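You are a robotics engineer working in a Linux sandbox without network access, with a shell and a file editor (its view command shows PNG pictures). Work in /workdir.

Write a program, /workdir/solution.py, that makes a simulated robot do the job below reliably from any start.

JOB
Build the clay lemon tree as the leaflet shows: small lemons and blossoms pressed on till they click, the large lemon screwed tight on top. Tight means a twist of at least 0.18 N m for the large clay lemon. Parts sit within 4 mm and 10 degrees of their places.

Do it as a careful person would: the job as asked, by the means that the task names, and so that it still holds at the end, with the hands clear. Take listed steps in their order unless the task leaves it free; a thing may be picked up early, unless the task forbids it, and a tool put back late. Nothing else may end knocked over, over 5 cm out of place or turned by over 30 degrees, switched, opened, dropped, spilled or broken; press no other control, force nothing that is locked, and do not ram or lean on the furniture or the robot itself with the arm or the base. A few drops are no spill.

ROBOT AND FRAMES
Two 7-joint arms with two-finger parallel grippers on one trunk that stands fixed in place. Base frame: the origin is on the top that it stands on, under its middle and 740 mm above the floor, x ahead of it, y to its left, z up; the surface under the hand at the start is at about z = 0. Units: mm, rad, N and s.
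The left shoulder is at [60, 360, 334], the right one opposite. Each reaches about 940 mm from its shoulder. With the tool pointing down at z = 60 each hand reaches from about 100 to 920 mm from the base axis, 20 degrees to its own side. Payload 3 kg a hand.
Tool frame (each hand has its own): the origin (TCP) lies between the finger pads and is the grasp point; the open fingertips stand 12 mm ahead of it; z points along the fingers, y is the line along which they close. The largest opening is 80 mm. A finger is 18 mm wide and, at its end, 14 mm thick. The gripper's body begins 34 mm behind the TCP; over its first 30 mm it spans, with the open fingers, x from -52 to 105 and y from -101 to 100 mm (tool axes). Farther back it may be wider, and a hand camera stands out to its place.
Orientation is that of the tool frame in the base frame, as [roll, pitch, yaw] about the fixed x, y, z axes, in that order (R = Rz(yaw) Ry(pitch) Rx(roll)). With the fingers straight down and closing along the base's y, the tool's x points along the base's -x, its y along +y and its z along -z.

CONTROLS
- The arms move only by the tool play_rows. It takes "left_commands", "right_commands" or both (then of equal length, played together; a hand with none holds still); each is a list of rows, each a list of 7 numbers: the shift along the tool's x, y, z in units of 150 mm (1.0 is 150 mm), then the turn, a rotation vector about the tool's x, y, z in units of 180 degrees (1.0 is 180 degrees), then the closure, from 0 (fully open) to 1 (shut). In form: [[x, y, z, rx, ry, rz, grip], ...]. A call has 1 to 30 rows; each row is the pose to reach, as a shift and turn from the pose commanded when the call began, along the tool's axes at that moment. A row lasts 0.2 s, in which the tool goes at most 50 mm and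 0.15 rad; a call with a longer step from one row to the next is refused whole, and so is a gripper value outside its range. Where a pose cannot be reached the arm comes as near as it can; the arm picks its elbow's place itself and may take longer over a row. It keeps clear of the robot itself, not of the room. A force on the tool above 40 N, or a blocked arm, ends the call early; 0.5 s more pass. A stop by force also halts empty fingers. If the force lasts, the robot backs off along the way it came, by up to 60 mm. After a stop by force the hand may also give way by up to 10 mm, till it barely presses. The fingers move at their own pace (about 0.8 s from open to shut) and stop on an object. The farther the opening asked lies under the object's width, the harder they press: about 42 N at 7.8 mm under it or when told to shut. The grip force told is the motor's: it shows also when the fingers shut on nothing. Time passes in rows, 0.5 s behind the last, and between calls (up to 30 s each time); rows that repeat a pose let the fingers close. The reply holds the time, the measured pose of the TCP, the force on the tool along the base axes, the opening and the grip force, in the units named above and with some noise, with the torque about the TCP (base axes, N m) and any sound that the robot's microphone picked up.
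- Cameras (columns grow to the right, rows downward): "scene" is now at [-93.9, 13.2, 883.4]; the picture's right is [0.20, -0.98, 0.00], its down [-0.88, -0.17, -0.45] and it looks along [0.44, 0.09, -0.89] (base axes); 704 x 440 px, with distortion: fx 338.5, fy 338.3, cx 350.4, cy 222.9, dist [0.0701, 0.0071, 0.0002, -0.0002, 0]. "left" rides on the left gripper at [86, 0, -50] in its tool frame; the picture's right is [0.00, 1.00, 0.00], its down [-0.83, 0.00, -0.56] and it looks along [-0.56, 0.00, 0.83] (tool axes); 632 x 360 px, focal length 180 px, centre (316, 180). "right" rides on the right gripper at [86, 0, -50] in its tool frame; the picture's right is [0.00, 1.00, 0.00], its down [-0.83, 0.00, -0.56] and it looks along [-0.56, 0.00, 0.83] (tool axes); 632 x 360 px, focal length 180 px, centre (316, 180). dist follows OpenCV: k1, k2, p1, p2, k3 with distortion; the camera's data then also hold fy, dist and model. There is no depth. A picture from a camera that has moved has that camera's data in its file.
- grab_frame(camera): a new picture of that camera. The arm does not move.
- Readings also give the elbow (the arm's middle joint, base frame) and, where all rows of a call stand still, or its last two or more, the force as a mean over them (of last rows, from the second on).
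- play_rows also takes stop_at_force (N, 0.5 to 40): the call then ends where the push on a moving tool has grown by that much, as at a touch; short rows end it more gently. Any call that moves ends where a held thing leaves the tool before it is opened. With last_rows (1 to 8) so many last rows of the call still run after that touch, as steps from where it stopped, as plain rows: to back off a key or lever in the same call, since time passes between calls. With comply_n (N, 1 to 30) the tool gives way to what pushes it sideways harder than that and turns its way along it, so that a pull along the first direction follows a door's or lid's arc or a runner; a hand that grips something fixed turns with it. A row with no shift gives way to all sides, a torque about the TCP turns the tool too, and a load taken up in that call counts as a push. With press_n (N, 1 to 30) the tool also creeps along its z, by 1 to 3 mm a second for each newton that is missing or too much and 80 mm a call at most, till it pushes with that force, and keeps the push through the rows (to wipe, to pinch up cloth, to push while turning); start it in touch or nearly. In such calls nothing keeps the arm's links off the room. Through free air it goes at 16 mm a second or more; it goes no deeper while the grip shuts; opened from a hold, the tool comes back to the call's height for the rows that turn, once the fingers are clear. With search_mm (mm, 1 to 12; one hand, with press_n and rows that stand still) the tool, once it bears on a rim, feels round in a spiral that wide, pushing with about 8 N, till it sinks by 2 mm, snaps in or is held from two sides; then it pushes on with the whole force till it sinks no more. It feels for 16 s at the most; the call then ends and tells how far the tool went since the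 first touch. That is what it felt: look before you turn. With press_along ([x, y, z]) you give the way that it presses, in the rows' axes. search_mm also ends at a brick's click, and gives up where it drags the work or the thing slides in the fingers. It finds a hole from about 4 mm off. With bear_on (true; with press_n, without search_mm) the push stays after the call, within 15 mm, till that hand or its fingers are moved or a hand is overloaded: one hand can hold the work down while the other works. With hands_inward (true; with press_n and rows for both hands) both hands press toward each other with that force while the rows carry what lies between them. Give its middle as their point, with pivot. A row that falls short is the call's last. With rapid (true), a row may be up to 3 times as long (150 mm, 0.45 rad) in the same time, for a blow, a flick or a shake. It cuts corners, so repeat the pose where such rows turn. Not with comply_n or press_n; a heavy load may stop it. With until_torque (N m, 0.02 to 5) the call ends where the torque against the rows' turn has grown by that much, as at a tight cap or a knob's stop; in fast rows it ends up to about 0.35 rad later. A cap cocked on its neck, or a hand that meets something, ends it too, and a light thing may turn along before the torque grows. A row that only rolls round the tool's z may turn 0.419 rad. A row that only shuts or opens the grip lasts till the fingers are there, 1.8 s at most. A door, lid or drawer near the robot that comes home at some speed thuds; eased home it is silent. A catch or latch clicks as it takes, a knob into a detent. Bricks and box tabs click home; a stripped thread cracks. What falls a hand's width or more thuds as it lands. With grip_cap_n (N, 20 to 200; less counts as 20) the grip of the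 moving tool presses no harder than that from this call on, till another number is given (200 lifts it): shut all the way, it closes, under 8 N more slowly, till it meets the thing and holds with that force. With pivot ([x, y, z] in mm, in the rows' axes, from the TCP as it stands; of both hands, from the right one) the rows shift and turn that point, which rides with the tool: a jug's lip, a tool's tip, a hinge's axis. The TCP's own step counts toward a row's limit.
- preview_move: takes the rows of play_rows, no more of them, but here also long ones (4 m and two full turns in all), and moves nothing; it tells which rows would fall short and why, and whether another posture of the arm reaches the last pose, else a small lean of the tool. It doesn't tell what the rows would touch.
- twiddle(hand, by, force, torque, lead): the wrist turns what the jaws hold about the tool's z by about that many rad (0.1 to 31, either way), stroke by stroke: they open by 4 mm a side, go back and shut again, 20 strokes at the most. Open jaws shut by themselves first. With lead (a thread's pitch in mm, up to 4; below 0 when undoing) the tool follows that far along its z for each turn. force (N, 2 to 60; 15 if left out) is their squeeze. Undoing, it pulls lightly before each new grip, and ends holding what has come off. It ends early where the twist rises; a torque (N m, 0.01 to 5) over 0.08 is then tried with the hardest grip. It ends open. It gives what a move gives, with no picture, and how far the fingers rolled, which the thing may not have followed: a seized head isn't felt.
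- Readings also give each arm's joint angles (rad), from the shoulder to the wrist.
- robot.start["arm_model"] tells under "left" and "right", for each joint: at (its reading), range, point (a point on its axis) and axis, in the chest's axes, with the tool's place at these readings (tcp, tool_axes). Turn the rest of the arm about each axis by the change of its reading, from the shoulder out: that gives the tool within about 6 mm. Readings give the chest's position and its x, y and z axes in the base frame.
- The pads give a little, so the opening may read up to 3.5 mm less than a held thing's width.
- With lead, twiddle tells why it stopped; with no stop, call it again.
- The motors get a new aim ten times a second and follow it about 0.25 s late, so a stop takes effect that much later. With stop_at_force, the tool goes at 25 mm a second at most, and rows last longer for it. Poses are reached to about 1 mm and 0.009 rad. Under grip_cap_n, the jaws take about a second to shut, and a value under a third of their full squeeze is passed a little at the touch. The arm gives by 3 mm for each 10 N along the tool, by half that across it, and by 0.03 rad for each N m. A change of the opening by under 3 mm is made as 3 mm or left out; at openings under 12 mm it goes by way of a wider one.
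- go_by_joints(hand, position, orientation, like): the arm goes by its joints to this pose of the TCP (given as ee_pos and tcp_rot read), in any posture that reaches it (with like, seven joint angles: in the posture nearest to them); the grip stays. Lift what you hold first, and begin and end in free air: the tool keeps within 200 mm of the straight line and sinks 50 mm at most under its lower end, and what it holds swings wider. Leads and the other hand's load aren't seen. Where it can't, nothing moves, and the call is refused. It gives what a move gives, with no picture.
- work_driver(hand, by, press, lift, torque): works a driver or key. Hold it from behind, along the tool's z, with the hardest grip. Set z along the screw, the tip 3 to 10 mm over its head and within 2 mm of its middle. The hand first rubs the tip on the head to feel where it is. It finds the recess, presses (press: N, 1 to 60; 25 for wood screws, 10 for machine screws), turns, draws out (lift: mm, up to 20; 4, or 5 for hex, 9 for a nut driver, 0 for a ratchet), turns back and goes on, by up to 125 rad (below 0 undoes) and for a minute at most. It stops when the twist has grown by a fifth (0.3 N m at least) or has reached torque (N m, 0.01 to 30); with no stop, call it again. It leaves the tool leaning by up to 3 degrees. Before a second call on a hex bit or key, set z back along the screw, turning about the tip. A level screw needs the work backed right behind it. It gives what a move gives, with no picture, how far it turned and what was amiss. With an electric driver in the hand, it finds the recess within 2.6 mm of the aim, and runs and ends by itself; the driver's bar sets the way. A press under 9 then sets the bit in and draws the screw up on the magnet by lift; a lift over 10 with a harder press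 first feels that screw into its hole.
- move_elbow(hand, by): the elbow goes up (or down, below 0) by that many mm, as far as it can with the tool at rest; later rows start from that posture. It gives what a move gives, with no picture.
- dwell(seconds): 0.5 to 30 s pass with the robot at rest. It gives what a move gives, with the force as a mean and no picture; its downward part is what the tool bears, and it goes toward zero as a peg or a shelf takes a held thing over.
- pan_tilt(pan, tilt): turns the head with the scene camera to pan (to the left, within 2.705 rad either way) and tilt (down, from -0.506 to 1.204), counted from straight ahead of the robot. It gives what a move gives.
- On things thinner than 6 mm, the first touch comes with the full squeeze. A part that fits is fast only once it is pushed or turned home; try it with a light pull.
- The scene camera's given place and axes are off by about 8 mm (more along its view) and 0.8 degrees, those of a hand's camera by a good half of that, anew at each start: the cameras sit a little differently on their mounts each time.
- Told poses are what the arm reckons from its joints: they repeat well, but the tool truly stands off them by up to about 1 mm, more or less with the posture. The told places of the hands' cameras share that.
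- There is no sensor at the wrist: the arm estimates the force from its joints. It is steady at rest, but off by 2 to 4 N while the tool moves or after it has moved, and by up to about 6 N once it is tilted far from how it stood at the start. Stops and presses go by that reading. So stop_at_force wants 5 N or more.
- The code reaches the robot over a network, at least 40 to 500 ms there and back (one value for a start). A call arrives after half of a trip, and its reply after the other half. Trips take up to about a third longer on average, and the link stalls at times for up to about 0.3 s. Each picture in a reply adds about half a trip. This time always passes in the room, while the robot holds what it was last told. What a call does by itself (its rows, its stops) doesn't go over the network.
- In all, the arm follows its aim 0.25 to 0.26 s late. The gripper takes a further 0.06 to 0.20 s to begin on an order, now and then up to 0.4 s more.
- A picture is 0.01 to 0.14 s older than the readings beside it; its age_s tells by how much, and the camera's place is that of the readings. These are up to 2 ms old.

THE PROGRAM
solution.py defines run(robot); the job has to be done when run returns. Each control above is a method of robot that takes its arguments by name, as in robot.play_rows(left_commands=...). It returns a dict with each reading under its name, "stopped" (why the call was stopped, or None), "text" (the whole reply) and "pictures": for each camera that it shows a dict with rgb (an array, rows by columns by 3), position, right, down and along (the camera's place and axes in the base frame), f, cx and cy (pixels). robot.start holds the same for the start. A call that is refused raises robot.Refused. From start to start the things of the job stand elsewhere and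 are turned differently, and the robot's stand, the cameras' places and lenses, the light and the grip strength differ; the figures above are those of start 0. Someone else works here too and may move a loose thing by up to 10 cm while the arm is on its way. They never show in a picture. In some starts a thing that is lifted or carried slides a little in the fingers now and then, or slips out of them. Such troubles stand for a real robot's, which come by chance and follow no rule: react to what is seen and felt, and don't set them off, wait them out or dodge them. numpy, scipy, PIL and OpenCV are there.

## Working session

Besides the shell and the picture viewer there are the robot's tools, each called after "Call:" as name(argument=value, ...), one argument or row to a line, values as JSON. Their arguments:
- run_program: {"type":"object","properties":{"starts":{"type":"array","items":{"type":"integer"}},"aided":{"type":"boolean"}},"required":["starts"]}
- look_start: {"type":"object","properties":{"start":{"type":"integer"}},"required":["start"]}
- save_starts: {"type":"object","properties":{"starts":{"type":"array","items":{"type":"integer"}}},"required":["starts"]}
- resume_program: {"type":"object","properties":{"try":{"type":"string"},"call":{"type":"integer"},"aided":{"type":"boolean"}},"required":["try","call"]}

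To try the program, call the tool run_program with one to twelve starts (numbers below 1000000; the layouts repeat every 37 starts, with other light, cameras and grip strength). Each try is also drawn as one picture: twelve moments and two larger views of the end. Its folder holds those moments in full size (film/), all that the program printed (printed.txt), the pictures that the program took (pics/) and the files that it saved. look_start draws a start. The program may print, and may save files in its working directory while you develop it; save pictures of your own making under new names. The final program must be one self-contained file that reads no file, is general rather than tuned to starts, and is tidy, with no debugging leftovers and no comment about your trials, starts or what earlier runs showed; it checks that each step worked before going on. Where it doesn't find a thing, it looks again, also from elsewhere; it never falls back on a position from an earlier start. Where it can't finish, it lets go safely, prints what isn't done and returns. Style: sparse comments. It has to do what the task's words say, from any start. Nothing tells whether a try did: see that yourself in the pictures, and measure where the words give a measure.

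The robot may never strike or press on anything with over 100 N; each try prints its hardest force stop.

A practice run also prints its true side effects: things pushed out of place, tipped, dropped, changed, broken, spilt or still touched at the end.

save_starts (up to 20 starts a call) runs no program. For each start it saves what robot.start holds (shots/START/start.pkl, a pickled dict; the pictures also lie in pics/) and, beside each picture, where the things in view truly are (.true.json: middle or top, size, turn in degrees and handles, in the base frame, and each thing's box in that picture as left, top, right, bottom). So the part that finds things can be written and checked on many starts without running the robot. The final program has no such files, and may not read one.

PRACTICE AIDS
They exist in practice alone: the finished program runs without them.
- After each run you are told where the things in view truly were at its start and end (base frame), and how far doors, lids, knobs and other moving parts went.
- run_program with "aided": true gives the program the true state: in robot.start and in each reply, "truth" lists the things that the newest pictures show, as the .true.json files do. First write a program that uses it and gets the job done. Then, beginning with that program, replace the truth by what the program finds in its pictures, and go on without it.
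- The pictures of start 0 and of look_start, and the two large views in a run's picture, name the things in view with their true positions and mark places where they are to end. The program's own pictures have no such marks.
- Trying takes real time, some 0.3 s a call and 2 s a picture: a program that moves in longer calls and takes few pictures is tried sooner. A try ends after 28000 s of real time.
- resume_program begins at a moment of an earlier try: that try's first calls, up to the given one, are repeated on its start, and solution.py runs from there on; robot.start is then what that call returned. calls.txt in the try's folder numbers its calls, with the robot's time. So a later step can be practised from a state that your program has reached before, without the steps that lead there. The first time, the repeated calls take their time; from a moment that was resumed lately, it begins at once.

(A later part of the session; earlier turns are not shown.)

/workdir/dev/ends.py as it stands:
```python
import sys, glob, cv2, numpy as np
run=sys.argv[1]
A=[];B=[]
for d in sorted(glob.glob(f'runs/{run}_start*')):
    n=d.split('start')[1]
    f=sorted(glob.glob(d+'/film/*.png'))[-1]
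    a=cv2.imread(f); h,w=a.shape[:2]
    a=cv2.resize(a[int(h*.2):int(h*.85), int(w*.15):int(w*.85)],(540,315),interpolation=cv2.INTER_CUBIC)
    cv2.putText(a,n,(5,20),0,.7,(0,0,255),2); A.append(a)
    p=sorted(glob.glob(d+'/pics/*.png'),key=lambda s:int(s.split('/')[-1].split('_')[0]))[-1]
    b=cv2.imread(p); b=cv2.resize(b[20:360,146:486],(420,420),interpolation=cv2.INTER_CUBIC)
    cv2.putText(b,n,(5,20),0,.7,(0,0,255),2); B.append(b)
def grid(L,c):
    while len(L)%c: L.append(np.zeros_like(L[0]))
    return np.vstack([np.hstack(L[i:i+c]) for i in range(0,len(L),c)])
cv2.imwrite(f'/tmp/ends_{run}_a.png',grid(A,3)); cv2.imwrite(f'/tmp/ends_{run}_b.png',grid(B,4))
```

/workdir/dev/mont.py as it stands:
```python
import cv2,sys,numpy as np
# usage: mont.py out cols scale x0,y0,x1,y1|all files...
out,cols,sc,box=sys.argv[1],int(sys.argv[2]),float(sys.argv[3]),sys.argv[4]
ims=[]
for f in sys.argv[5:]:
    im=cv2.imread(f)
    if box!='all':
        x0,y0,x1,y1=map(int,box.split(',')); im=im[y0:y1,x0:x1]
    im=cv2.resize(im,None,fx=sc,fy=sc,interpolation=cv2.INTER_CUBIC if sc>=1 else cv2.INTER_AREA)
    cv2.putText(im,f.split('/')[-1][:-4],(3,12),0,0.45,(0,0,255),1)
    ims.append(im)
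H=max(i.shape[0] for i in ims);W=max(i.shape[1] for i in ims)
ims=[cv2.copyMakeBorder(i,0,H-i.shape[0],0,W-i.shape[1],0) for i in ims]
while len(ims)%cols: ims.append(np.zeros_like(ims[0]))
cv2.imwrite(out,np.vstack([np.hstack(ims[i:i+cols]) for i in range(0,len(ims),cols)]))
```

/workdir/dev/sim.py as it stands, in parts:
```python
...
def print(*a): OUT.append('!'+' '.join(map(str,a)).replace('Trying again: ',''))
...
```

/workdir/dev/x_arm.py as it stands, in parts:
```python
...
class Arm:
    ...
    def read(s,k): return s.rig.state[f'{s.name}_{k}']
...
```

Call:
run_program(
  starts=[709,740,744,747,754,757,761,767,768,771,772,774],
)

```text
start 709: the program ran to its end; ended at 1373 s after 772 calls; force stops 0; side effects: none; picture: runs/055_start709/film.png
truly, at the start (base frame, mm): majolica pot middle [321.0, 27.0, 100.0], turned 21.0 degrees; long trunk piece middle [345.0, 455.0, 18.0], turned -28.0 degrees; long trunk piece middle [216.0, 332.0, 27.0], turned -90.0 degrees; short trunk piece middle [216.0, 274.0, 18.0], turned -90.0 degrees; large leafy branch middle [344.0, 295.0, 19.0], turned 9.0 degrees; small leafy branch middle [462.0, -301.0, 19.0], turned 75.0 degrees; small clay lemon middle [270.0, -120.0, 31.0], turned -90.0 degrees; small clay lemon middle [416.0, -132.0, 25.0], turned -138.0 degrees; small clay lemon middle [271.0, -178.0, 31.0], turned 8.0 degrees; small clay lemon middle [270.0, -294.0, 31.0], turned -90.0 degrees; white clay blossom middle [284.0, -346.0, 11.0], turned -40.0 degrees; white clay blossom middle [358.0, -271.0, 20.0], turned -71.0 degrees; white clay blossom middle [440.0, -201.0, 20.0], turned 5.0 degrees; white clay blossom middle [222.0, -289.0, 20.0], turned -122.0 degrees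; small clay lemon middle [328.0, -120.0, 31.0], turned -90.0 degrees; small clay lemon middle [115.0, -131.0, 15.0], turned -1.0 degrees
truly, at the end (base frame, mm): majolica pot middle [321.0, 27.0, 100.0], turned 21.0 degrees; long trunk piece middle [321.0, 27.0, 78.0], turned -49.0 degrees; long trunk piece middle [321.0, 27.0, 132.0], turned -9.0 degrees; short trunk piece middle [321.0, 27.0, 177.0], turned -145.0 degrees; large leafy branch middle [321.0, 27.0, 106.0], turned 21.0 degrees; small leafy branch middle [321.0, 27.0, 160.0], turned 111.0 degrees; small clay lemon middle [257.0, 56.0, 127.0], turned -90.0 degrees; small clay lemon middle [305.0, 70.0, 181.0], turned 45.0 degrees; small clay lemon middle [350.0, 92.0, 127.0], turned -37.0 degrees; small clay lemon middle [385.0, -1.0, 127.0], turned -60.0 degrees; white clay blossom middle [252.0, 0.0, 116.0], turned -91.0 degrees; white clay blossom middle [348.0, -42.0, 116.0], turned -105.0 degrees; white clay blossom middle [295.0, 96.0, 116.0], turned -32.0 degrees; white clay blossom middle [390.0, 54.0, 116.0], turned -162.0 degrees; small clay lemon middle [293.0, -37.0, 127.0], turned -46.0 degrees; small clay lemon middle [364.0, 43.0, 181.0], turned -166.0 degrees
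The lemon tree is built.

start 740: the program ran to its end; ended at 1543 s after 834 calls; force stops 0; side effects: none; picture: runs/055_start740/film.png
truly, at the start (base frame, mm): majolica pot middle [284.0, 52.0, 100.0], turned -4.0 degrees; long trunk piece middle [240.0, 380.0, 27.0], turned -177.0 degrees; long trunk piece middle [242.0, 459.0, 18.0], turned 31.0 degrees; short trunk piece middle [216.0, 274.0, 18.0], turned -90.0 degrees; large leafy branch middle [368.0, 303.0, 19.0], turned -90.0 degrees; small leafy branch middle [476.0, -289.0, 19.0], turned 84.0 degrees; small clay lemon middle [354.0, -109.0, 25.0], turned -120.0 degrees; small clay lemon middle [363.0, -268.0, 25.0], turned -103.0 degrees; small clay lemon middle [270.0, -236.0, 31.0], turned -90.0 degrees; small clay lemon middle [265.0, -311.0, 25.0], turned -11.0 degrees; white clay blossom middle [437.0, -50.0, 10.0], turned -34.0 degrees; white clay blossom middle [220.0, -129.0, 20.0], turned 83.0 degrees; white clay blossom middle [212.0, -236.0, 20.0], turned -90.0 degrees; white clay blossom middle [212.0, -294.0, 20.0], turned -90.0 degrees; small clay lemon middle [194.0, -51.0, 15.0], turned 115.0 degrees; small clay lemon middle [343.0, -212.0, 25.0], turned -145.0 degrees
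truly, at the end (base frame, mm): majolica pot middle [284.0, 52.0, 100.0], turned -4.0 degrees; short trunk piece middle [284.0, 51.0, 177.0], turned 162.0 degrees; large leafy branch middle [285.0, 52.0, 106.0], turned -93.0 degrees; small leafy branch middle [284.0, 52.0, 160.0], turned 176.0 degrees; small clay lemon middle [337.0, 98.0, 127.0], turned 45.0 degrees; small clay lemon middle [281.0, 6.0, 181.0], turned -105.0 degrees; small clay lemon middle [232.0, 5.0, 127.0], turned -165.0 degrees; small clay lemon middle [330.0, 49.0, 181.0], turned -30.0 degrees; white clay blossom middle [289.0, 126.0, 116.0], turned -25.0 degrees; white clay blossom middle [280.0, -22.0, 116.0], turned 84.0 degrees; white clay blossom middle [358.0, 47.0, 116.0], turned -75.0 degrees; white clay blossom middle [211.0, 56.0, 116.0], turned 120.0 degrees; small clay lemon middle [239.0, 55.0, 181.0], turned -180.0 degrees; small clay lemon middle [288.0, 98.0, 181.0], turned 29.0 degrees; small clay lemon middle [238.0, 104.0, 127.0], turned 150.0 degrees; small clay lemon middle [331.0, -1.0, 127.0], turned -132.0 degrees
The lemon tree is built.

start 744: the program ran to its end; ended at 1484 s after 797 calls; force stops 0; side effects: none; picture: runs/055_start744/film.png
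truly, at the start (base frame, mm): majolica pot middle [358.0, 79.0, 100.0], turned 162.0 degrees; long trunk piece middle [242.0, 303.0, 27.0], turned 64.0 degrees; long trunk piece middle [312.0, 428.0, 27.0], turned 97.0 degrees; short trunk piece middle [255.0, 374.0, 18.0], turned 106.0 degrees; large leafy branch middle [368.0, 308.0, 19.0], turned -91.0 degrees; small leafy branch middle [418.0, -306.0, 19.0], turned -66.0 degrees; small clay lemon middle [270.0, -120.0, 31.0], turned -90.0 degrees; small clay lemon middle [310.0, -187.0, 24.0], turned -14.0 degrees; small clay lemon middle [302.0, -244.0, 25.0], turned -92.0 degrees; small clay lemon middle [300.0, -296.0, 25.0], turned 143.0 degrees; white clay blossom middle [190.0, -94.0, 20.0], turned -107.0 degrees; white clay blossom middle [145.0, -189.0, 11.0], turned -80.0 degrees; white clay blossom middle [212.0, -236.0, 20.0], turned -90.0 degrees; white clay blossom middle [161.0, -281.0, 10.0], turned 125.0 degrees; small clay lemon middle [349.0, -108.0, 25.0], turned 173.0 degrees; small clay lemon middle [440.0, -181.0, 25.0], turned -144.0 degrees
truly, at the end (base frame, mm): majolica pot middle [358.0, 79.0, 100.0], turned 162.0 degrees; long trunk piece middle [357.0, 79.0, 132.0], turned 55.0 degrees; short trunk piece middle [357.0, 79.0, 177.0], turned 28.0 degrees; large leafy branch middle [358.0, 79.0, 106.0], turned -108.0 degrees; small leafy branch middle [358.0, 79.0, 160.0], turned 72.0 degrees; small clay lemon middle [420.0, 111.0, 127.0], turned -119.0 degrees; small clay lemon middle [314.0, 93.0, 181.0], turned 105.0 degrees; small clay lemon middle [402.0, 65.0, 181.0], turned -60.0 degrees; small clay lemon middle [372.0, 122.0, 181.0], turned 45.0 degrees; white clay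 blossom middle [335.0, 8.0, 116.0], turned -73.0 degrees; white clay blossom middle [288.0, 101.0, 116.0], turned -48.0 degrees; white clay blossom middle [429.0, 56.0, 116.0], turned 18.0 degrees; white clay blossom middle [381.0, 149.0, 116.0], turned -138.0 degrees; small clay lemon middle [326.0, 141.0, 127.0], turned 74.0 degrees; small clay lemon middle [344.0, 35.0, 181.0], turned -60.0 degrees; small clay lemon middle [296.0, 47.0, 127.0], turned -75.0 degrees
The lemon tree is built.

start 747: the program ran to its end; ended at 1252 s after 734 calls; force stops 0; side effects: none; picture: runs/055_start747/film.png
truly, at the start (base frame, mm): majolica pot middle [313.0, 47.0, 100.0], turned 31.0 degrees; long trunk piece middle [306.0, 453.0, 18.0], turned 86.0 degrees; long trunk piece middle [239.0, 312.0, 27.0], turned -15.0 degrees; short trunk piece middle [235.0, 368.0, 18.0], turned 167.0 degrees; large leafy branch middle [362.0, 293.0, 19.0], turned -93.0 degrees; small leafy branch middle [424.0, -304.0, 19.0], turned 89.0 degrees; small clay lemon middle [254.0, -120.0, 31.0], turned -88.0 degrees; small clay lemon middle [255.0, -178.0, 31.0], turned -88.0 degrees; small clay lemon middle [298.0, -298.0, 25.0], turned -19.0 degrees; small clay lemon middle [444.0, -183.0, 25.0], turned 89.0 degrees; white clay blossom middle [173.0, -111.0, 20.0], turned -112.0 degrees; white clay blossom middle [197.0, -180.0, 20.0], turned -88.0 degrees; white clay blossom middle [199.0, -238.0, 20.0], turned -88.0 degrees; white clay blossom middle [175.0, -291.0, 20.0], turned 167.0 degrees; small clay lemon middle [444.0, -114.0, 25.0], turned -88.0 degrees; small clay lemon middle [315.0, -210.0, 25.0], turned -5.0 degrees
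truly, at the end (base frame, mm): majolica pot middle [312.0, 47.0, 100.0], turned 31.0 degrees; short trunk piece middle [313.0, 47.0, 177.0], turned 108.0 degrees; large leafy branch middle [313.0, 47.0, 106.0], turned -59.0 degrees; small leafy branch middle [313.0, 47.0, 160.0], turned 31.0 degrees; small clay lemon middle [381.0, 30.0, 127.0], turned -59.0 degrees; small clay lemon middle [296.0, -21.0, 127.0], turned -29.0 degrees; small clay lemon middle [273.0, 23.0, 181.0], turned -121.0 degrees; small clay lemon middle [352.0, 70.0, 181.0], turned 29.0 degrees; white clay blossom middle [250.0, 9.0, 116.0], turned 29.0 degrees; white clay blossom middle [275.0, 110.0, 116.0], turned -60.0 degrees; white clay blossom middle [376.0, 85.0, 116.0], turned -72.0 degrees; white clay blossom middle [351.0, -16.0, 116.0], turned 78.0 degrees; small clay lemon middle [289.0, 86.0, 181.0], turned 60.0 degrees; small clay lemon middle [336.0, 7.0, 181.0], turned -60.0 degrees; small clay lemon middle [330.0, 115.0, 127.0], turned -104.0 degrees; small clay lemon middle [245.0, 64.0, 127.0], turned 2.0 degrees
The lemon tree is built.

start 754: the program ran to its end; ended at 2431 s after 1205 calls; force stops 0; side effects: none; picture: runs/055_start754/film.png
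truly, at the start (base frame, mm): majolica pot middle [356.0, 28.0, 100.0], turned -95.0 degrees; long trunk piece middle [216.0, 390.0, 27.0], turned -90.0 degrees; long trunk piece middle [215.0, 449.0, 18.0], turned 99.0 degrees; short trunk piece middle [216.0, 274.0, 18.0], turned -90.0 degrees; large leafy branch middle [360.0, 344.0, 19.0], turned -77.0 degrees; small leafy branch middle [453.0, -289.0, 19.0], turned -63.0 degrees; small clay lemon middle [202.0, -14.0, 15.0], turned 23.0 degrees; small clay lemon middle [327.0, -275.0, 25.0], turned 155.0 degrees; small clay lemon middle [263.0, -212.0, 25.0], turned -173.0 degrees; small clay lemon middle [210.0, -147.0, 25.0], turned 90.0 degrees; white clay blossom middle [212.0, -119.0, 20.0], turned -90.0 degrees; white clay blossom middle [341.0, -178.0, 20.0], turned -2.0 degrees; white clay blossom middle [130.0, -217.0, 11.0], turned 155.0 degrees; white clay blossom middle [170.0, -310.0, 10.0], turned -136.0 degrees; small clay lemon middle [328.0, -120.0, 31.0], turned -90.0 degrees; small clay lemon middle [454.0, -137.0, 25.0], turned -45.0 degrees
truly, at the end (base frame, mm): majolica pot middle [356.0, 28.0, 100.0], turned -96.0 degrees; long trunk piece middle [356.0, 28.0, 132.0], turned 23.0 degrees; short trunk piece middle [356.0, 28.0, 177.0], turned 174.0 degrees; large leafy branch middle [357.0, 28.0, 106.0], turned -95.0 degrees; small leafy branch middle [357.0, 28.0, 160.0], turned 84.0 degrees; small clay lemon middle [362.0, 73.0, 181.0], turned -150.0 degrees; small clay lemon middle [303.0, -17.0, 127.0], turned -75.0 degrees; small clay lemon middle [402.0, 23.0, 181.0], turned -46.0 degrees; small clay lemon middle [311.0, 33.0, 181.0], turned 150.0 degrees; white clay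 blossom middle [430.0, 21.0, 116.0], turned -41.0 degrees; white clay blossom middle [350.0, -46.0, 116.0], turned 87.0 degrees; white clay blossom middle [363.0, 101.0, 116.0], turned 10.0 degrees; white clay blossom middle [283.0, 34.0, 116.0], turned -149.0 degrees; small clay lemon middle [410.0, 72.0, 127.0], turned 16.0 degrees; small clay lemon middle [352.0, -18.0, 181.0], turned -61.0 degrees; small clay lemon middle [401.0, -26.0, 127.0], turned -89.0 degrees
The lemon tree is built.

start 757: the program ran to its end; ended at 1469 s after 892 calls; force stops 0; side effects: none; picture: runs/055_start757/film.png
truly, at the start (base frame, mm): majolica pot middle [367.0, 65.0, 100.0], turned 150.0 degrees; long trunk piece middle [279.0, 396.0, 27.0], turned 84.0 degrees; long trunk piece middle [233.0, 442.0, 18.0], turned -55.0 degrees; short trunk piece middle [215.0, 279.0, 18.0], turned 159.0 degrees; large leafy branch middle [357.0, 283.0, 19.0], turned -89.0 degrees; small leafy branch middle [461.0, -290.0, 19.0], turned -108.0 degrees; small clay lemon middle [270.0, -120.0, 31.0], turned -90.0 degrees; small clay lemon middle [270.0, -178.0, 31.0], turned -90.0 degrees; small clay lemon middle [270.0, -236.0, 31.0], turned -90.0 degrees; small clay lemon middle [298.0, -291.0, 24.0], turned -24.0 degrees; white clay blossom middle [212.0, -120.0, 20.0], turned -90.0 degrees; white clay blossom middle [191.0, -305.0, 20.0], turned 147.0 degrees; white clay blossom middle [216.0, -225.0, 20.0], turned -131.0 degrees; white clay blossom middle [338.0, -311.0, 20.0], turned -84.0 degrees; small clay lemon middle [216.0, -44.0, 15.0], turned 43.0 degrees; small clay lemon middle [314.0, -217.0, 25.0], turned 170.0 degrees
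truly, at the end (base frame, mm): majolica pot middle [368.0, 64.0, 100.0], turned 149.0 degrees; long trunk piece middle [368.0, 64.0, 132.0], turned -114.0 degrees; short trunk piece middle [368.0, 63.0, 177.0], turned 145.0 degrees; large leafy branch middle [368.0, 64.0, 106.0], turned -121.0 degrees; small leafy branch middle [368.0, 64.0, 160.0], turned -31.0 degrees; small clay lemon middle [300.0, 47.0, 127.0], turned -62.0 degrees; small clay lemon middle [436.0, 80.0, 127.0], turned -60.0 degrees; small clay lemon middle [385.0, -4.0, 127.0], turned -46.0 degrees; small clay lemon middle [407.0, 40.0, 181.0], turned 14.0 degrees; white clay blossom middle [305.0, 102.0, 116.0], turned 149.0 degrees; white clay blossom middle [406.0, 127.0, 116.0], turned 140.0 degrees; white clay blossom middle [330.0, 0.0, 116.0], turned -13.0 degrees; white clay blossom middle [432.0, 25.0, 116.0], turned 2.0 degrees; small clay lemon middle [344.0, 25.0, 181.0], turned 60.0 degrees; small clay lemon middle [351.0, 132.0, 127.0], turned 29.0 degrees; small clay lemon middle [328.0, 88.0, 181.0], turned 1.0 degrees
Trying again: the long trunk piece is not where it was
Trying again: the large lemon is not where it was
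The lemon tree is built.

start 761: the program ran to its end; ended at 1502 s after 762 calls; force stops 0; side effects: none; picture: runs/055_start761/film.png
truly, at the start (base frame, mm): majolica pot middle [286.0, 57.0, 100.0], turned 36.0 degrees; long trunk piece middle [234.0, 430.0, 27.0], turned -26.0 degrees; long trunk piece middle [244.0, 323.0, 27.0], turned 108.0 degrees; short trunk piece middle [275.0, 428.0, 18.0], turned 26.0 degrees; large leafy branch middle [391.0, 401.0, 19.0], turned 0.0 degrees; small leafy branch middle [398.0, -271.0, 19.0], turned -90.0 degrees; small clay lemon middle [270.0, -120.0, 31.0], turned -90.0 degrees; small clay lemon middle [270.0, -178.0, 31.0], turned -90.0 degrees; small clay lemon middle [312.0, -282.0, 25.0], turned -6.0 degrees; small clay lemon middle [223.0, -284.0, 25.0], turned -63.0 degrees; white clay blossom middle [171.0, -87.0, 10.0], turned 74.0 degrees; white clay blossom middle [188.0, -188.0, 20.0], turned -63.0 degrees; white clay blossom middle [212.0, -236.0, 20.0], turned -90.0 degrees; white clay blossom middle [442.0, -130.0, 20.0], turned 32.0 degrees; small clay lemon middle [328.0, -120.0, 31.0], turned -90.0 degrees; small clay lemon middle [328.0, -178.0, 31.0], turned -90.0 degrees
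truly, at the end (base frame, mm): majolica pot middle [286.0, 57.0, 100.0], turned 36.0 degrees; long trunk piece middle [286.0, 57.0, 78.0], turned 158.0 degrees; short trunk piece middle [286.0, 57.0, 177.0], turned -163.0 degrees; large leafy branch middle [286.0, 57.0, 106.0], turned 126.0 degrees; small leafy branch middle [286.0, 57.0, 160.0], turned -144.0 degrees; small clay lemon middle [313.0, 20.0, 181.0], turned 0.0 degrees; small clay lemon middle [276.0, -12.0, 127.0], turned -75.0 degrees; small clay lemon middle [249.0, 30.0, 181.0], turned -120.0 degrees; small clay lemon middle [259.0, 94.0, 181.0], turned 60.0 degrees; white clay blossom middle [227.0, 13.0, 116.0], turned -57.0 degrees; white clay blossom middle [330.0, -3.0, 116.0], turned 60.0 degrees; white clay blossom middle [346.0, 101.0, 116.0], turned -179.0 degrees; white clay blossom middle [242.0, 117.0, 116.0], turned 55.0 degrees; small clay lemon middle [323.0, 84.0, 181.0], turned -105.0 degrees; small clay lemon middle [355.0, 46.0, 127.0], turned -75.0 degrees; small clay lemon middle [217.0, 67.0, 127.0], turned -120.0 degrees
The lemon tree is built.

start 767: the program ran to its end; ended at 1467 s after 773 calls; force stops 0; side effects: none; picture: runs/055_start767/film.png
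truly, at the start (base frame, mm): majolica pot middle [344.0, 41.0, 100.0], turned -20.0 degrees; long trunk piece middle [376.0, 417.0, 27.0], turned 31.0 degrees; long trunk piece middle [252.0, 458.0, 11.0], turned 175.0 degrees; short trunk piece middle [219.0, 295.0, 18.0], turned 178.0 degrees; large leafy branch middle [368.0, 303.0, 19.0], turned -90.0 degrees; small leafy branch middle [481.0, -268.0, 18.0], turned 177.0 degrees; small clay lemon middle [270.0, -120.0, 31.0], turned -90.0 degrees; small clay lemon middle [270.0, -178.0, 31.0], turned -90.0 degrees; small clay lemon middle [340.0, -233.0, 25.0], turned 52.0 degrees; small clay lemon middle [252.0, -307.0, 25.0], turned 145.0 degrees; white clay blossom middle [201.0, -29.0, 11.0], turned -146.0 degrees; white clay blossom middle [317.0, -129.0, 20.0], turned -7.0 degrees; white clay blossom middle [385.0, -289.0, 20.0], turned -24.0 degrees; white clay blossom middle [189.0, -300.0, 20.0], turned 41.0 degrees; small clay lemon middle [436.0, -92.0, 25.0], turned -61.0 degrees; small clay lemon middle [328.0, -178.0, 31.0], turned -90.0 degrees
truly, at the end (base frame, mm): majolica pot middle [345.0, 41.0, 100.0], turned -20.0 degrees; long trunk piece middle [344.0, 41.0, 132.0], turned -34.0 degrees; short trunk piece middle [344.0, 40.0, 177.0], turned 172.0 degrees; large leafy branch middle [345.0, 41.0, 106.0], turned -110.0 degrees; small leafy branch middle [344.0, 41.0, 160.0], turned 159.0 degrees; small clay lemon middle [408.0, 70.0, 127.0], turned -120.0 degrees; small clay lemon middle [374.0, -23.0, 127.0], turned -45.0 degrees; small clay lemon middle [361.0, 84.0, 181.0], turned 45.0 degrees; small clay lemon middle [328.0, -2.0, 181.0], turned -61.0 degrees; white clay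 blossom middle [319.0, -29.0, 116.0], turned -148.0 degrees; white clay blossom middle [414.0, 15.0, 116.0], turned 87.0 degrees; white clay blossom middle [275.0, 67.0, 116.0], turned 30.0 degrees; white clay blossom middle [371.0, 110.0, 116.0], turned 71.0 degrees; small clay lemon middle [301.0, 57.0, 181.0], turned -166.0 degrees; small clay lemon middle [281.0, 11.0, 127.0], turned -76.0 degrees; small clay lemon middle [316.0, 104.0, 127.0], turned -105.0 degrees
The lemon tree is built.

start 768: the program ran to its end; ended at 2696 s after 1324 calls; force stops 0; side effects: none; picture: runs/055_start768/film.png
truly, at the start (base frame, mm): majolica pot middle [237.0, 27.0, 100.0], turned 159.0 degrees; long trunk piece middle [353.0, 479.0, 18.0], turned -118.0 degrees; long trunk piece middle [174.0, 375.0, 27.0], turned 41.0 degrees; short trunk piece middle [281.0, 460.0, 9.0], turned -171.0 degrees; large leafy branch middle [318.0, 303.0, 19.0], turned -90.0 degrees; small leafy branch middle [400.0, -321.0, 19.0], turned -87.0 degrees; small clay lemon middle [220.0, -120.0, 31.0], turned -90.0 degrees; small clay lemon middle [220.0, -178.0, 31.0], turned -90.0 degrees; small clay lemon middle [220.0, -236.0, 31.0], turned -90.0 degrees; small clay lemon middle [220.0, -294.0, 31.0], turned -90.0 degrees; white clay blossom middle [168.0, -326.0, 20.0], turned -109.0 degrees; white clay blossom middle [387.0, -162.0, 20.0], turned -100.0 degrees; white clay blossom middle [168.0, -212.0, 20.0], turned -113.0 degrees; white clay blossom middle [152.0, -164.0, 20.0], turned -101.0 degrees; small clay lemon middle [278.0, -120.0, 31.0], turned -90.0 degrees; small clay lemon middle [278.0, -178.0, 31.0], turned -90.0 degrees
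truly, at the end (base frame, mm): majolica pot middle [237.0, 27.0, 100.0], turned 158.0 degrees; long trunk piece middle [237.0, 27.0, 78.0], turned -156.0 degrees; short trunk piece middle [236.0, 27.0, 177.0], turned 64.0 degrees; large leafy branch middle [237.0, 27.0, 106.0], turned -113.0 degrees; small leafy branch middle [237.0, 27.0, 160.0], turned 155.0 degrees; small clay lemon middle [302.0, 54.0, 127.0], turned -30.0 degrees; small clay lemon middle [256.0, 69.0, 181.0], turned -18.0 degrees; small clay lemon middle [264.0, -37.0, 127.0], turned 179.0 degrees; small clay lemon middle [279.0, 8.0, 181.0], turned 147.0 degrees; white clay blossom middle [169.0, 55.0, 116.0], turned -42.0 degrees; white clay blossom middle [306.0, -1.0, 116.0], turned 122.0 degrees; white clay blossom middle [209.0, -41.0, 116.0], turned -73.0 degrees; white clay blossom middle [266.0, 95.0, 116.0], turned -57.0 degrees; small clay lemon middle [211.0, 92.0, 127.0], turned 105.0 degrees; small clay lemon middle [173.0, 0.0, 127.0], turned -106.0 degrees; small clay lemon middle [195.0, 47.0, 181.0], turned 135.0 degrees
Trying again: the large branch is not where it was
Trying again: the blossom cannot be brought to its place in this grasp
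The lemon tree is built.

start 771: the program ran to its end; ended at 1669 s after 905 calls; force stops 0; side effects: none; picture: runs/055_start771/film.png
truly, at the start (base frame, mm): majolica pot middle [310.0, 50.0, 100.0], turned 114.0 degrees; long trunk piece middle [261.0, 458.0, 18.0], turned 113.0 degrees; long trunk piece middle [325.0, 442.0, 11.0], turned 5.0 degrees; short trunk piece middle [227.0, 270.0, 18.0], turned -17.0 degrees; large leafy branch middle [362.0, 298.0, 19.0], turned -90.0 degrees; small leafy branch middle [427.0, -296.0, 19.0], turned -133.0 degrees; small clay lemon middle [268.0, -111.0, 31.0], turned -88.0 degrees; small clay lemon middle [270.0, -168.0, 31.0], turned -88.0 degrees; small clay lemon middle [272.0, -226.0, 31.0], turned -88.0 degrees; small clay lemon middle [288.0, -314.0, 25.0], turned -65.0 degrees; white clay blossom middle [194.0, -84.0, 20.0], turned -150.0 degrees; white clay blossom middle [142.0, -153.0, 11.0], turned -13.0 degrees; white clay blossom middle [190.0, -243.0, 20.0], turned -69.0 degrees; white clay blossom middle [216.0, -287.0, 20.0], turned -88.0 degrees; small clay lemon middle [325.0, -108.0, 31.0], turned -88.0 degrees; small clay lemon middle [394.0, -129.0, 25.0], turned 129.0 degrees
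truly, at the end (base frame, mm): majolica pot middle [310.0, 50.0, 100.0], turned 115.0 degrees; long trunk piece middle [310.0, 50.0, 132.0], turned 12.0 degrees; short trunk piece middle [310.0, 50.0, 177.0], turned -96.0 degrees; large leafy branch middle [311.0, 50.0, 106.0], turned -66.0 degrees; small leafy branch middle [310.0, 50.0, 160.0], turned 115.0 degrees; small clay lemon middle [245.0, 74.0, 127.0], turned 168.0 degrees; small clay lemon middle [376.0, 25.0, 127.0], turned -150.0 degrees; small clay lemon middle [335.0, 115.0, 127.0], turned 48.0 degrees; small clay lemon middle [329.0, 8.0, 181.0], turned -76.0 degrees; white clay blossom middle [243.0, 19.0, 116.0], turned -87.0 degrees; white clay blossom middle [280.0, 117.0, 116.0], turned 139.0 degrees; white clay blossom middle [341.0, -18.0, 116.0], turned 45.0 degrees; white clay blossom middle [378.0, 80.0, 116.0], turned -12.0 degrees; small clay lemon middle [286.0, -16.0, 127.0], turned -135.0 degrees; small clay lemon middle [352.0, 69.0, 181.0], turned -1.0 degrees; small clay lemon middle [291.0, 92.0, 181.0], turned 60.0 degrees
Trying again: the large lemon is not where it was
The lemon tree is built.

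start 772: the program ran to its end; ended at 1890 s after 1043 calls; force stops 0; side effects: none; picture: runs/055_start772/film.png
truly, at the start (base frame, mm): majolica pot middle [344.0, 43.0, 100.0], turned 173.0 degrees; long trunk piece middle [250.0, 342.0, 27.0], turned 165.0 degrees; long trunk piece middle [271.0, 453.0, 11.0], turned 172.0 degrees; short trunk piece middle [354.0, 460.0, 9.0], turned -167.0 degrees; large leafy branch middle [368.0, 303.0, 19.0], turned -90.0 degrees; small leafy branch middle [393.0, -322.0, 19.0], turned -42.0 degrees; small clay lemon middle [270.0, -120.0, 31.0], turned -90.0 degrees; small clay lemon middle [270.0, -178.0, 31.0], turned -90.0 degrees; small clay lemon middle [270.0, -236.0, 31.0], turned -90.0 degrees; small clay lemon middle [270.0, -294.0, 31.0], turned -90.0 degrees; white clay blossom middle [210.0, -78.0, 20.0], turned 43.0 degrees; white clay blossom middle [148.0, -175.0, 11.0], turned 108.0 degrees; white clay blossom middle [212.0, -236.0, 20.0], turned -90.0 degrees; white clay blossom middle [212.0, -294.0, 20.0], turned -90.0 degrees; small clay lemon middle [449.0, -96.0, 25.0], turned 32.0 degrees; small clay lemon middle [328.0, -178.0, 31.0], turned -90.0 degrees
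truly, at the end (base frame, mm): majolica pot middle [344.0, 43.0, 100.0], turned 173.0 degrees; long trunk piece middle [344.0, 43.0, 132.0], turned 8.0 degrees; short trunk piece middle [344.0, 43.0, 177.0], turned -10.0 degrees; large leafy branch middle [344.0, 42.0, 106.0], turned -97.0 degrees; small leafy branch middle [344.0, 43.0, 160.0], turned -7.0 degrees; small clay lemon middle [289.0, 0.0, 127.0], turned -31.0 degrees; small clay lemon middle [301.0, 98.0, 127.0], turned -90.0 degrees; small clay lemon middle [387.0, -13.0, 127.0], turned 14.0 degrees; small clay lemon middle [390.0, 37.0, 181.0], turned -15.0 degrees; white clay blossom middle [354.0, 116.0, 116.0], turned 147.0 degrees; white clay blossom middle [271.0, 52.0, 116.0], turned 51.0 degrees; white clay blossom middle [335.0, -31.0, 116.0], turned 119.0 degrees; white clay blossom middle [418.0, 33.0, 116.0], turned 105.0 degrees; small clay lemon middle [338.0, -3.0, 181.0], turned -74.0 degrees; small clay lemon middle [400.0, 85.0, 127.0], turned -74.0 degrees; small clay lemon middle [298.0, 49.0, 181.0], turned 60.0 degrees
Trying again: the large branch does not lie as it did
Trying again: the small lemon did not click
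The lemon tree is built.

start 774: the program ran to its end; ended at 1438 s after 844 calls; force stops 0; side effects: none; picture: runs/055_start774/film.png
truly, at the start (base frame, mm): majolica pot middle [341.0, -135.0, 100.0], turned -1.0 degrees; long trunk piece middle [266.0, 240.0, 27.0], turned -90.0 degrees; long trunk piece middle [306.0, 172.0, 27.0], turned -81.0 degrees; short trunk piece middle [306.0, 218.0, 18.0], turned 80.0 degrees; large leafy branch middle [418.0, 153.0, 19.0], turned -90.0 degrees; small leafy branch middle [434.0, -463.0, 19.0], turned 7.0 degrees; small clay lemon middle [241.0, -243.0, 25.0], turned -60.0 degrees; small clay lemon middle [388.0, -359.0, 25.0], turned 76.0 degrees; small clay lemon middle [320.0, -386.0, 31.0], turned -90.0 degrees; small clay lemon middle [320.0, -444.0, 31.0], turned -90.0 degrees; white clay blossom middle [374.0, -256.0, 20.0], turned -24.0 degrees; white clay blossom middle [262.0, -328.0, 20.0], turned -90.0 degrees; white clay blossom middle [262.0, -386.0, 20.0], turned -90.0 degrees; white clay blossom middle [235.0, -470.0, 20.0], turned -87.0 degrees; small clay lemon middle [495.0, -248.0, 25.0], turned -152.0 degrees; small clay lemon middle [511.0, -326.0, 25.0], turned 121.0 degrees
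truly, at the end (base frame, mm): majolica pot middle [438.0, -148.0, 100.0], turned -10.0 degrees; long trunk piece middle [438.0, -148.0, 78.0], turned -174.0 degrees; short trunk piece middle [438.0, -148.0, 177.0], turned -65.0 degrees; large leafy branch middle [438.0, -148.0, 106.0], turned -100.0 degrees; small leafy branch middle [438.0, -148.0, 160.0], turned 170.0 degrees; small clay lemon middle [446.0, -102.0, 181.0], turned 116.0 degrees; small clay lemon middle [393.0, -140.0, 181.0], turned -16.0 degrees; small clay lemon middle [381.0, -189.0, 127.0], turned -122.0 degrees; small clay lemon middle [398.0, -91.0, 127.0], turned -106.0 degrees; white clay blossom middle [365.0, -136.0, 116.0], turned 25.0 degrees; white clay blossom middle [426.0, -221.0, 116.0], turned -32.0 degrees; white clay blossom middle [511.0, -161.0, 116.0], turned -77.0 degrees; white clay blossom middle [451.0, -75.0, 116.0], turned 17.0 degrees; small clay lemon middle [430.0, -193.0, 181.0], turned -62.0 degrees; small clay lemon middle [483.0, -156.0, 181.0], turned -76.0 degrees; small clay lemon middle [479.0, -206.0, 127.0], turned -92.0 degrees
The lemon tree is built.
```

```bash
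cd /workdir; cmp solution.py runs/055_start774/solution.py && echo same; python dev/ends.py 055; python -c "
import cv2
a=cv2.imread('/tmp/ends_055_a.png');b=cv2.imread('/tmp/ends_055_b.png')
cv2.imwrite('/tmp/ends_055_a.png',cv2.resize(a,None,fx=.7,fy=.7,interpolation=cv2.INTER_AREA));cv2.imwrite('/tmp/ends_055_b.png',cv2.resize(b,None,fx=.7,fy=.7,interpolation=cv2.INTER_AREA))"; python dev/mont.py /tmp/m.png 3 0.7 all $(ls runs/055_start774/film/*.png | head -6); grep -n -i -E "open\(|truth|pickle|trial run|debug|imwrite|start [0-9]" solution.py; grep -c "print(" solution.py
```

```text
same
3
```

View /tmp/ends_055_a.png

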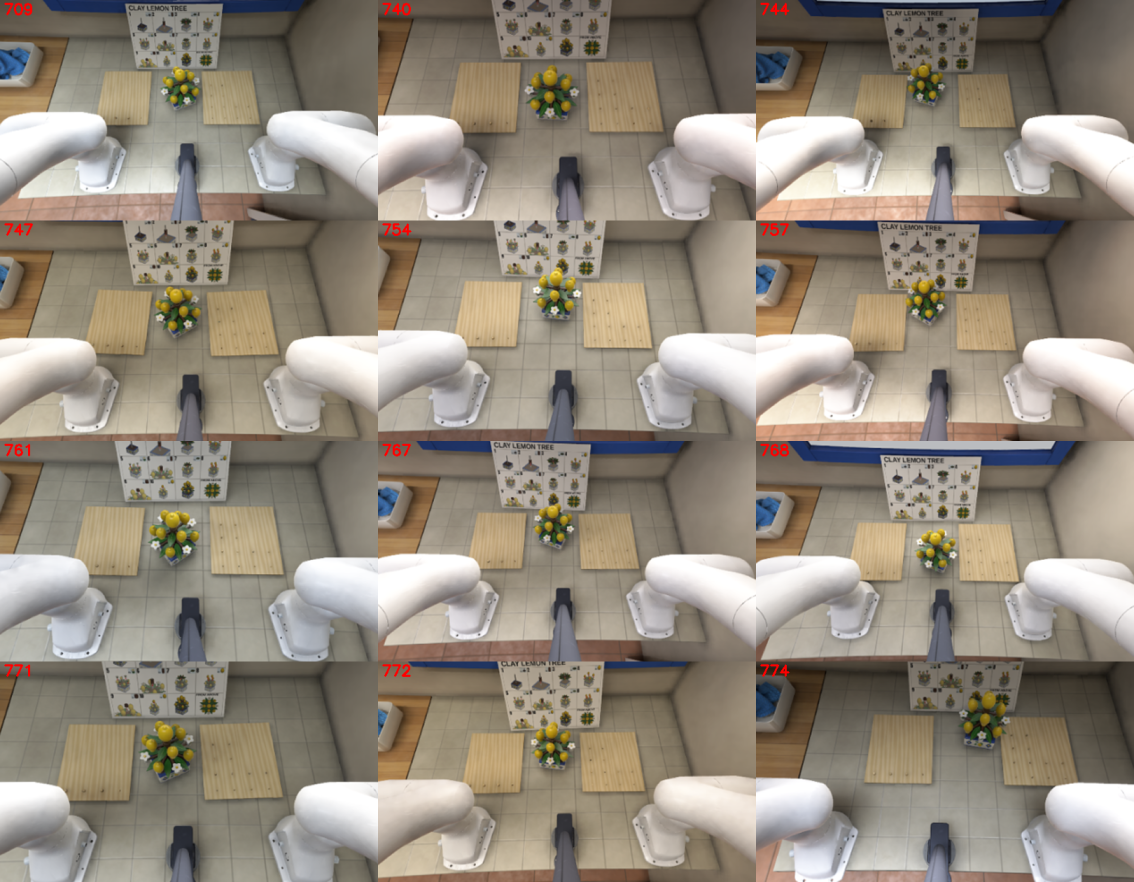

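View /tmp/ends_055_b.png

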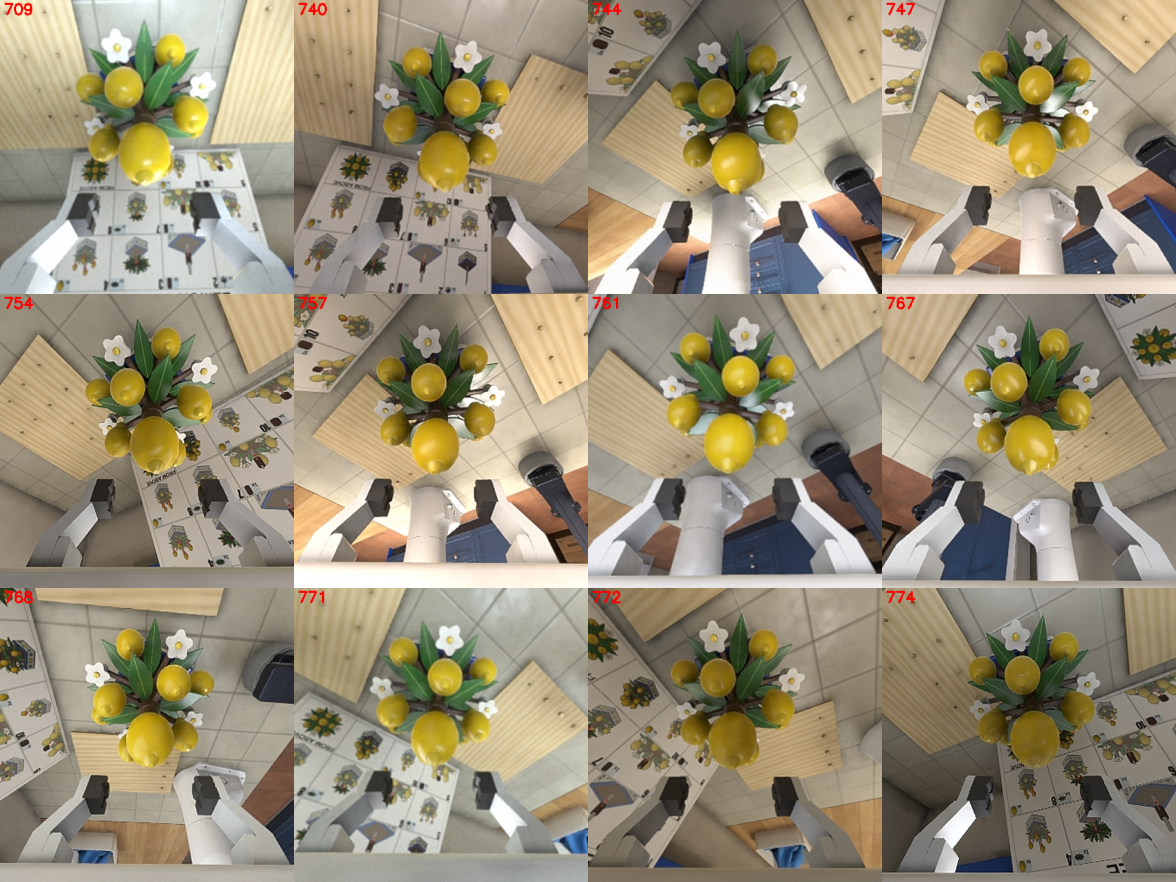

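View /tmp/m.png

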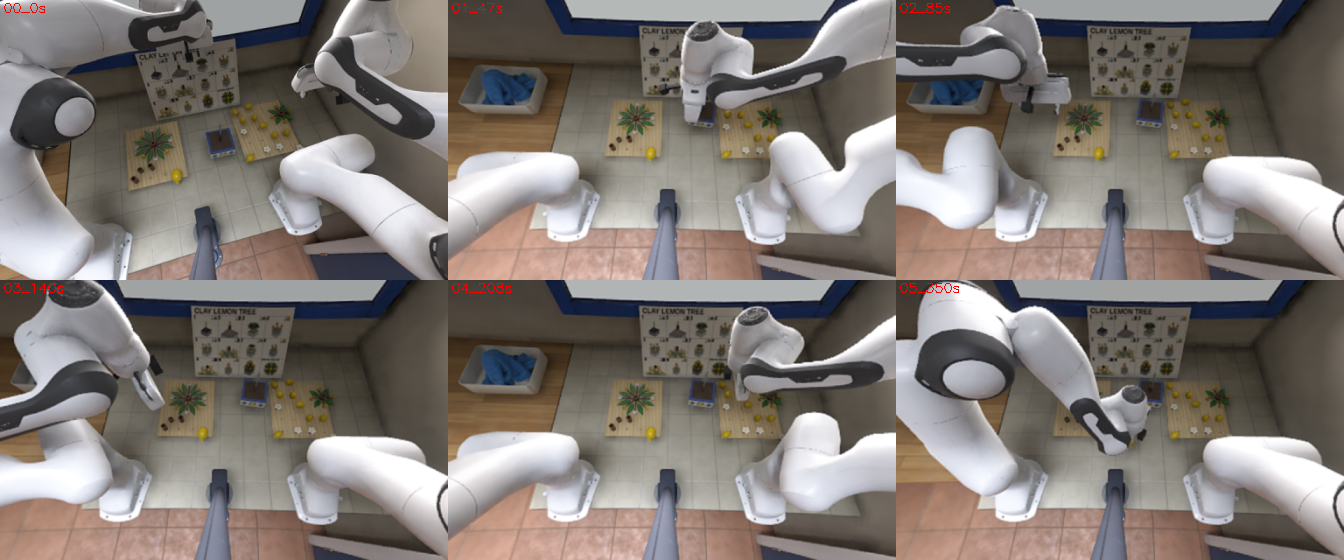

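```bash
cd /workdir && python3 -c "import ast;ast.parse(open('solution.py').read());print('parses')" && cat dev/src055/*.py | cmp - solution.py && echo "same as run 055" ; wc -l solution.py; grep -nE "open\(|pickle|imwrite|\.save\(|truth|np\.load" solution.py | head
```

```text
parses
same as run 055
2140 solution.py
```

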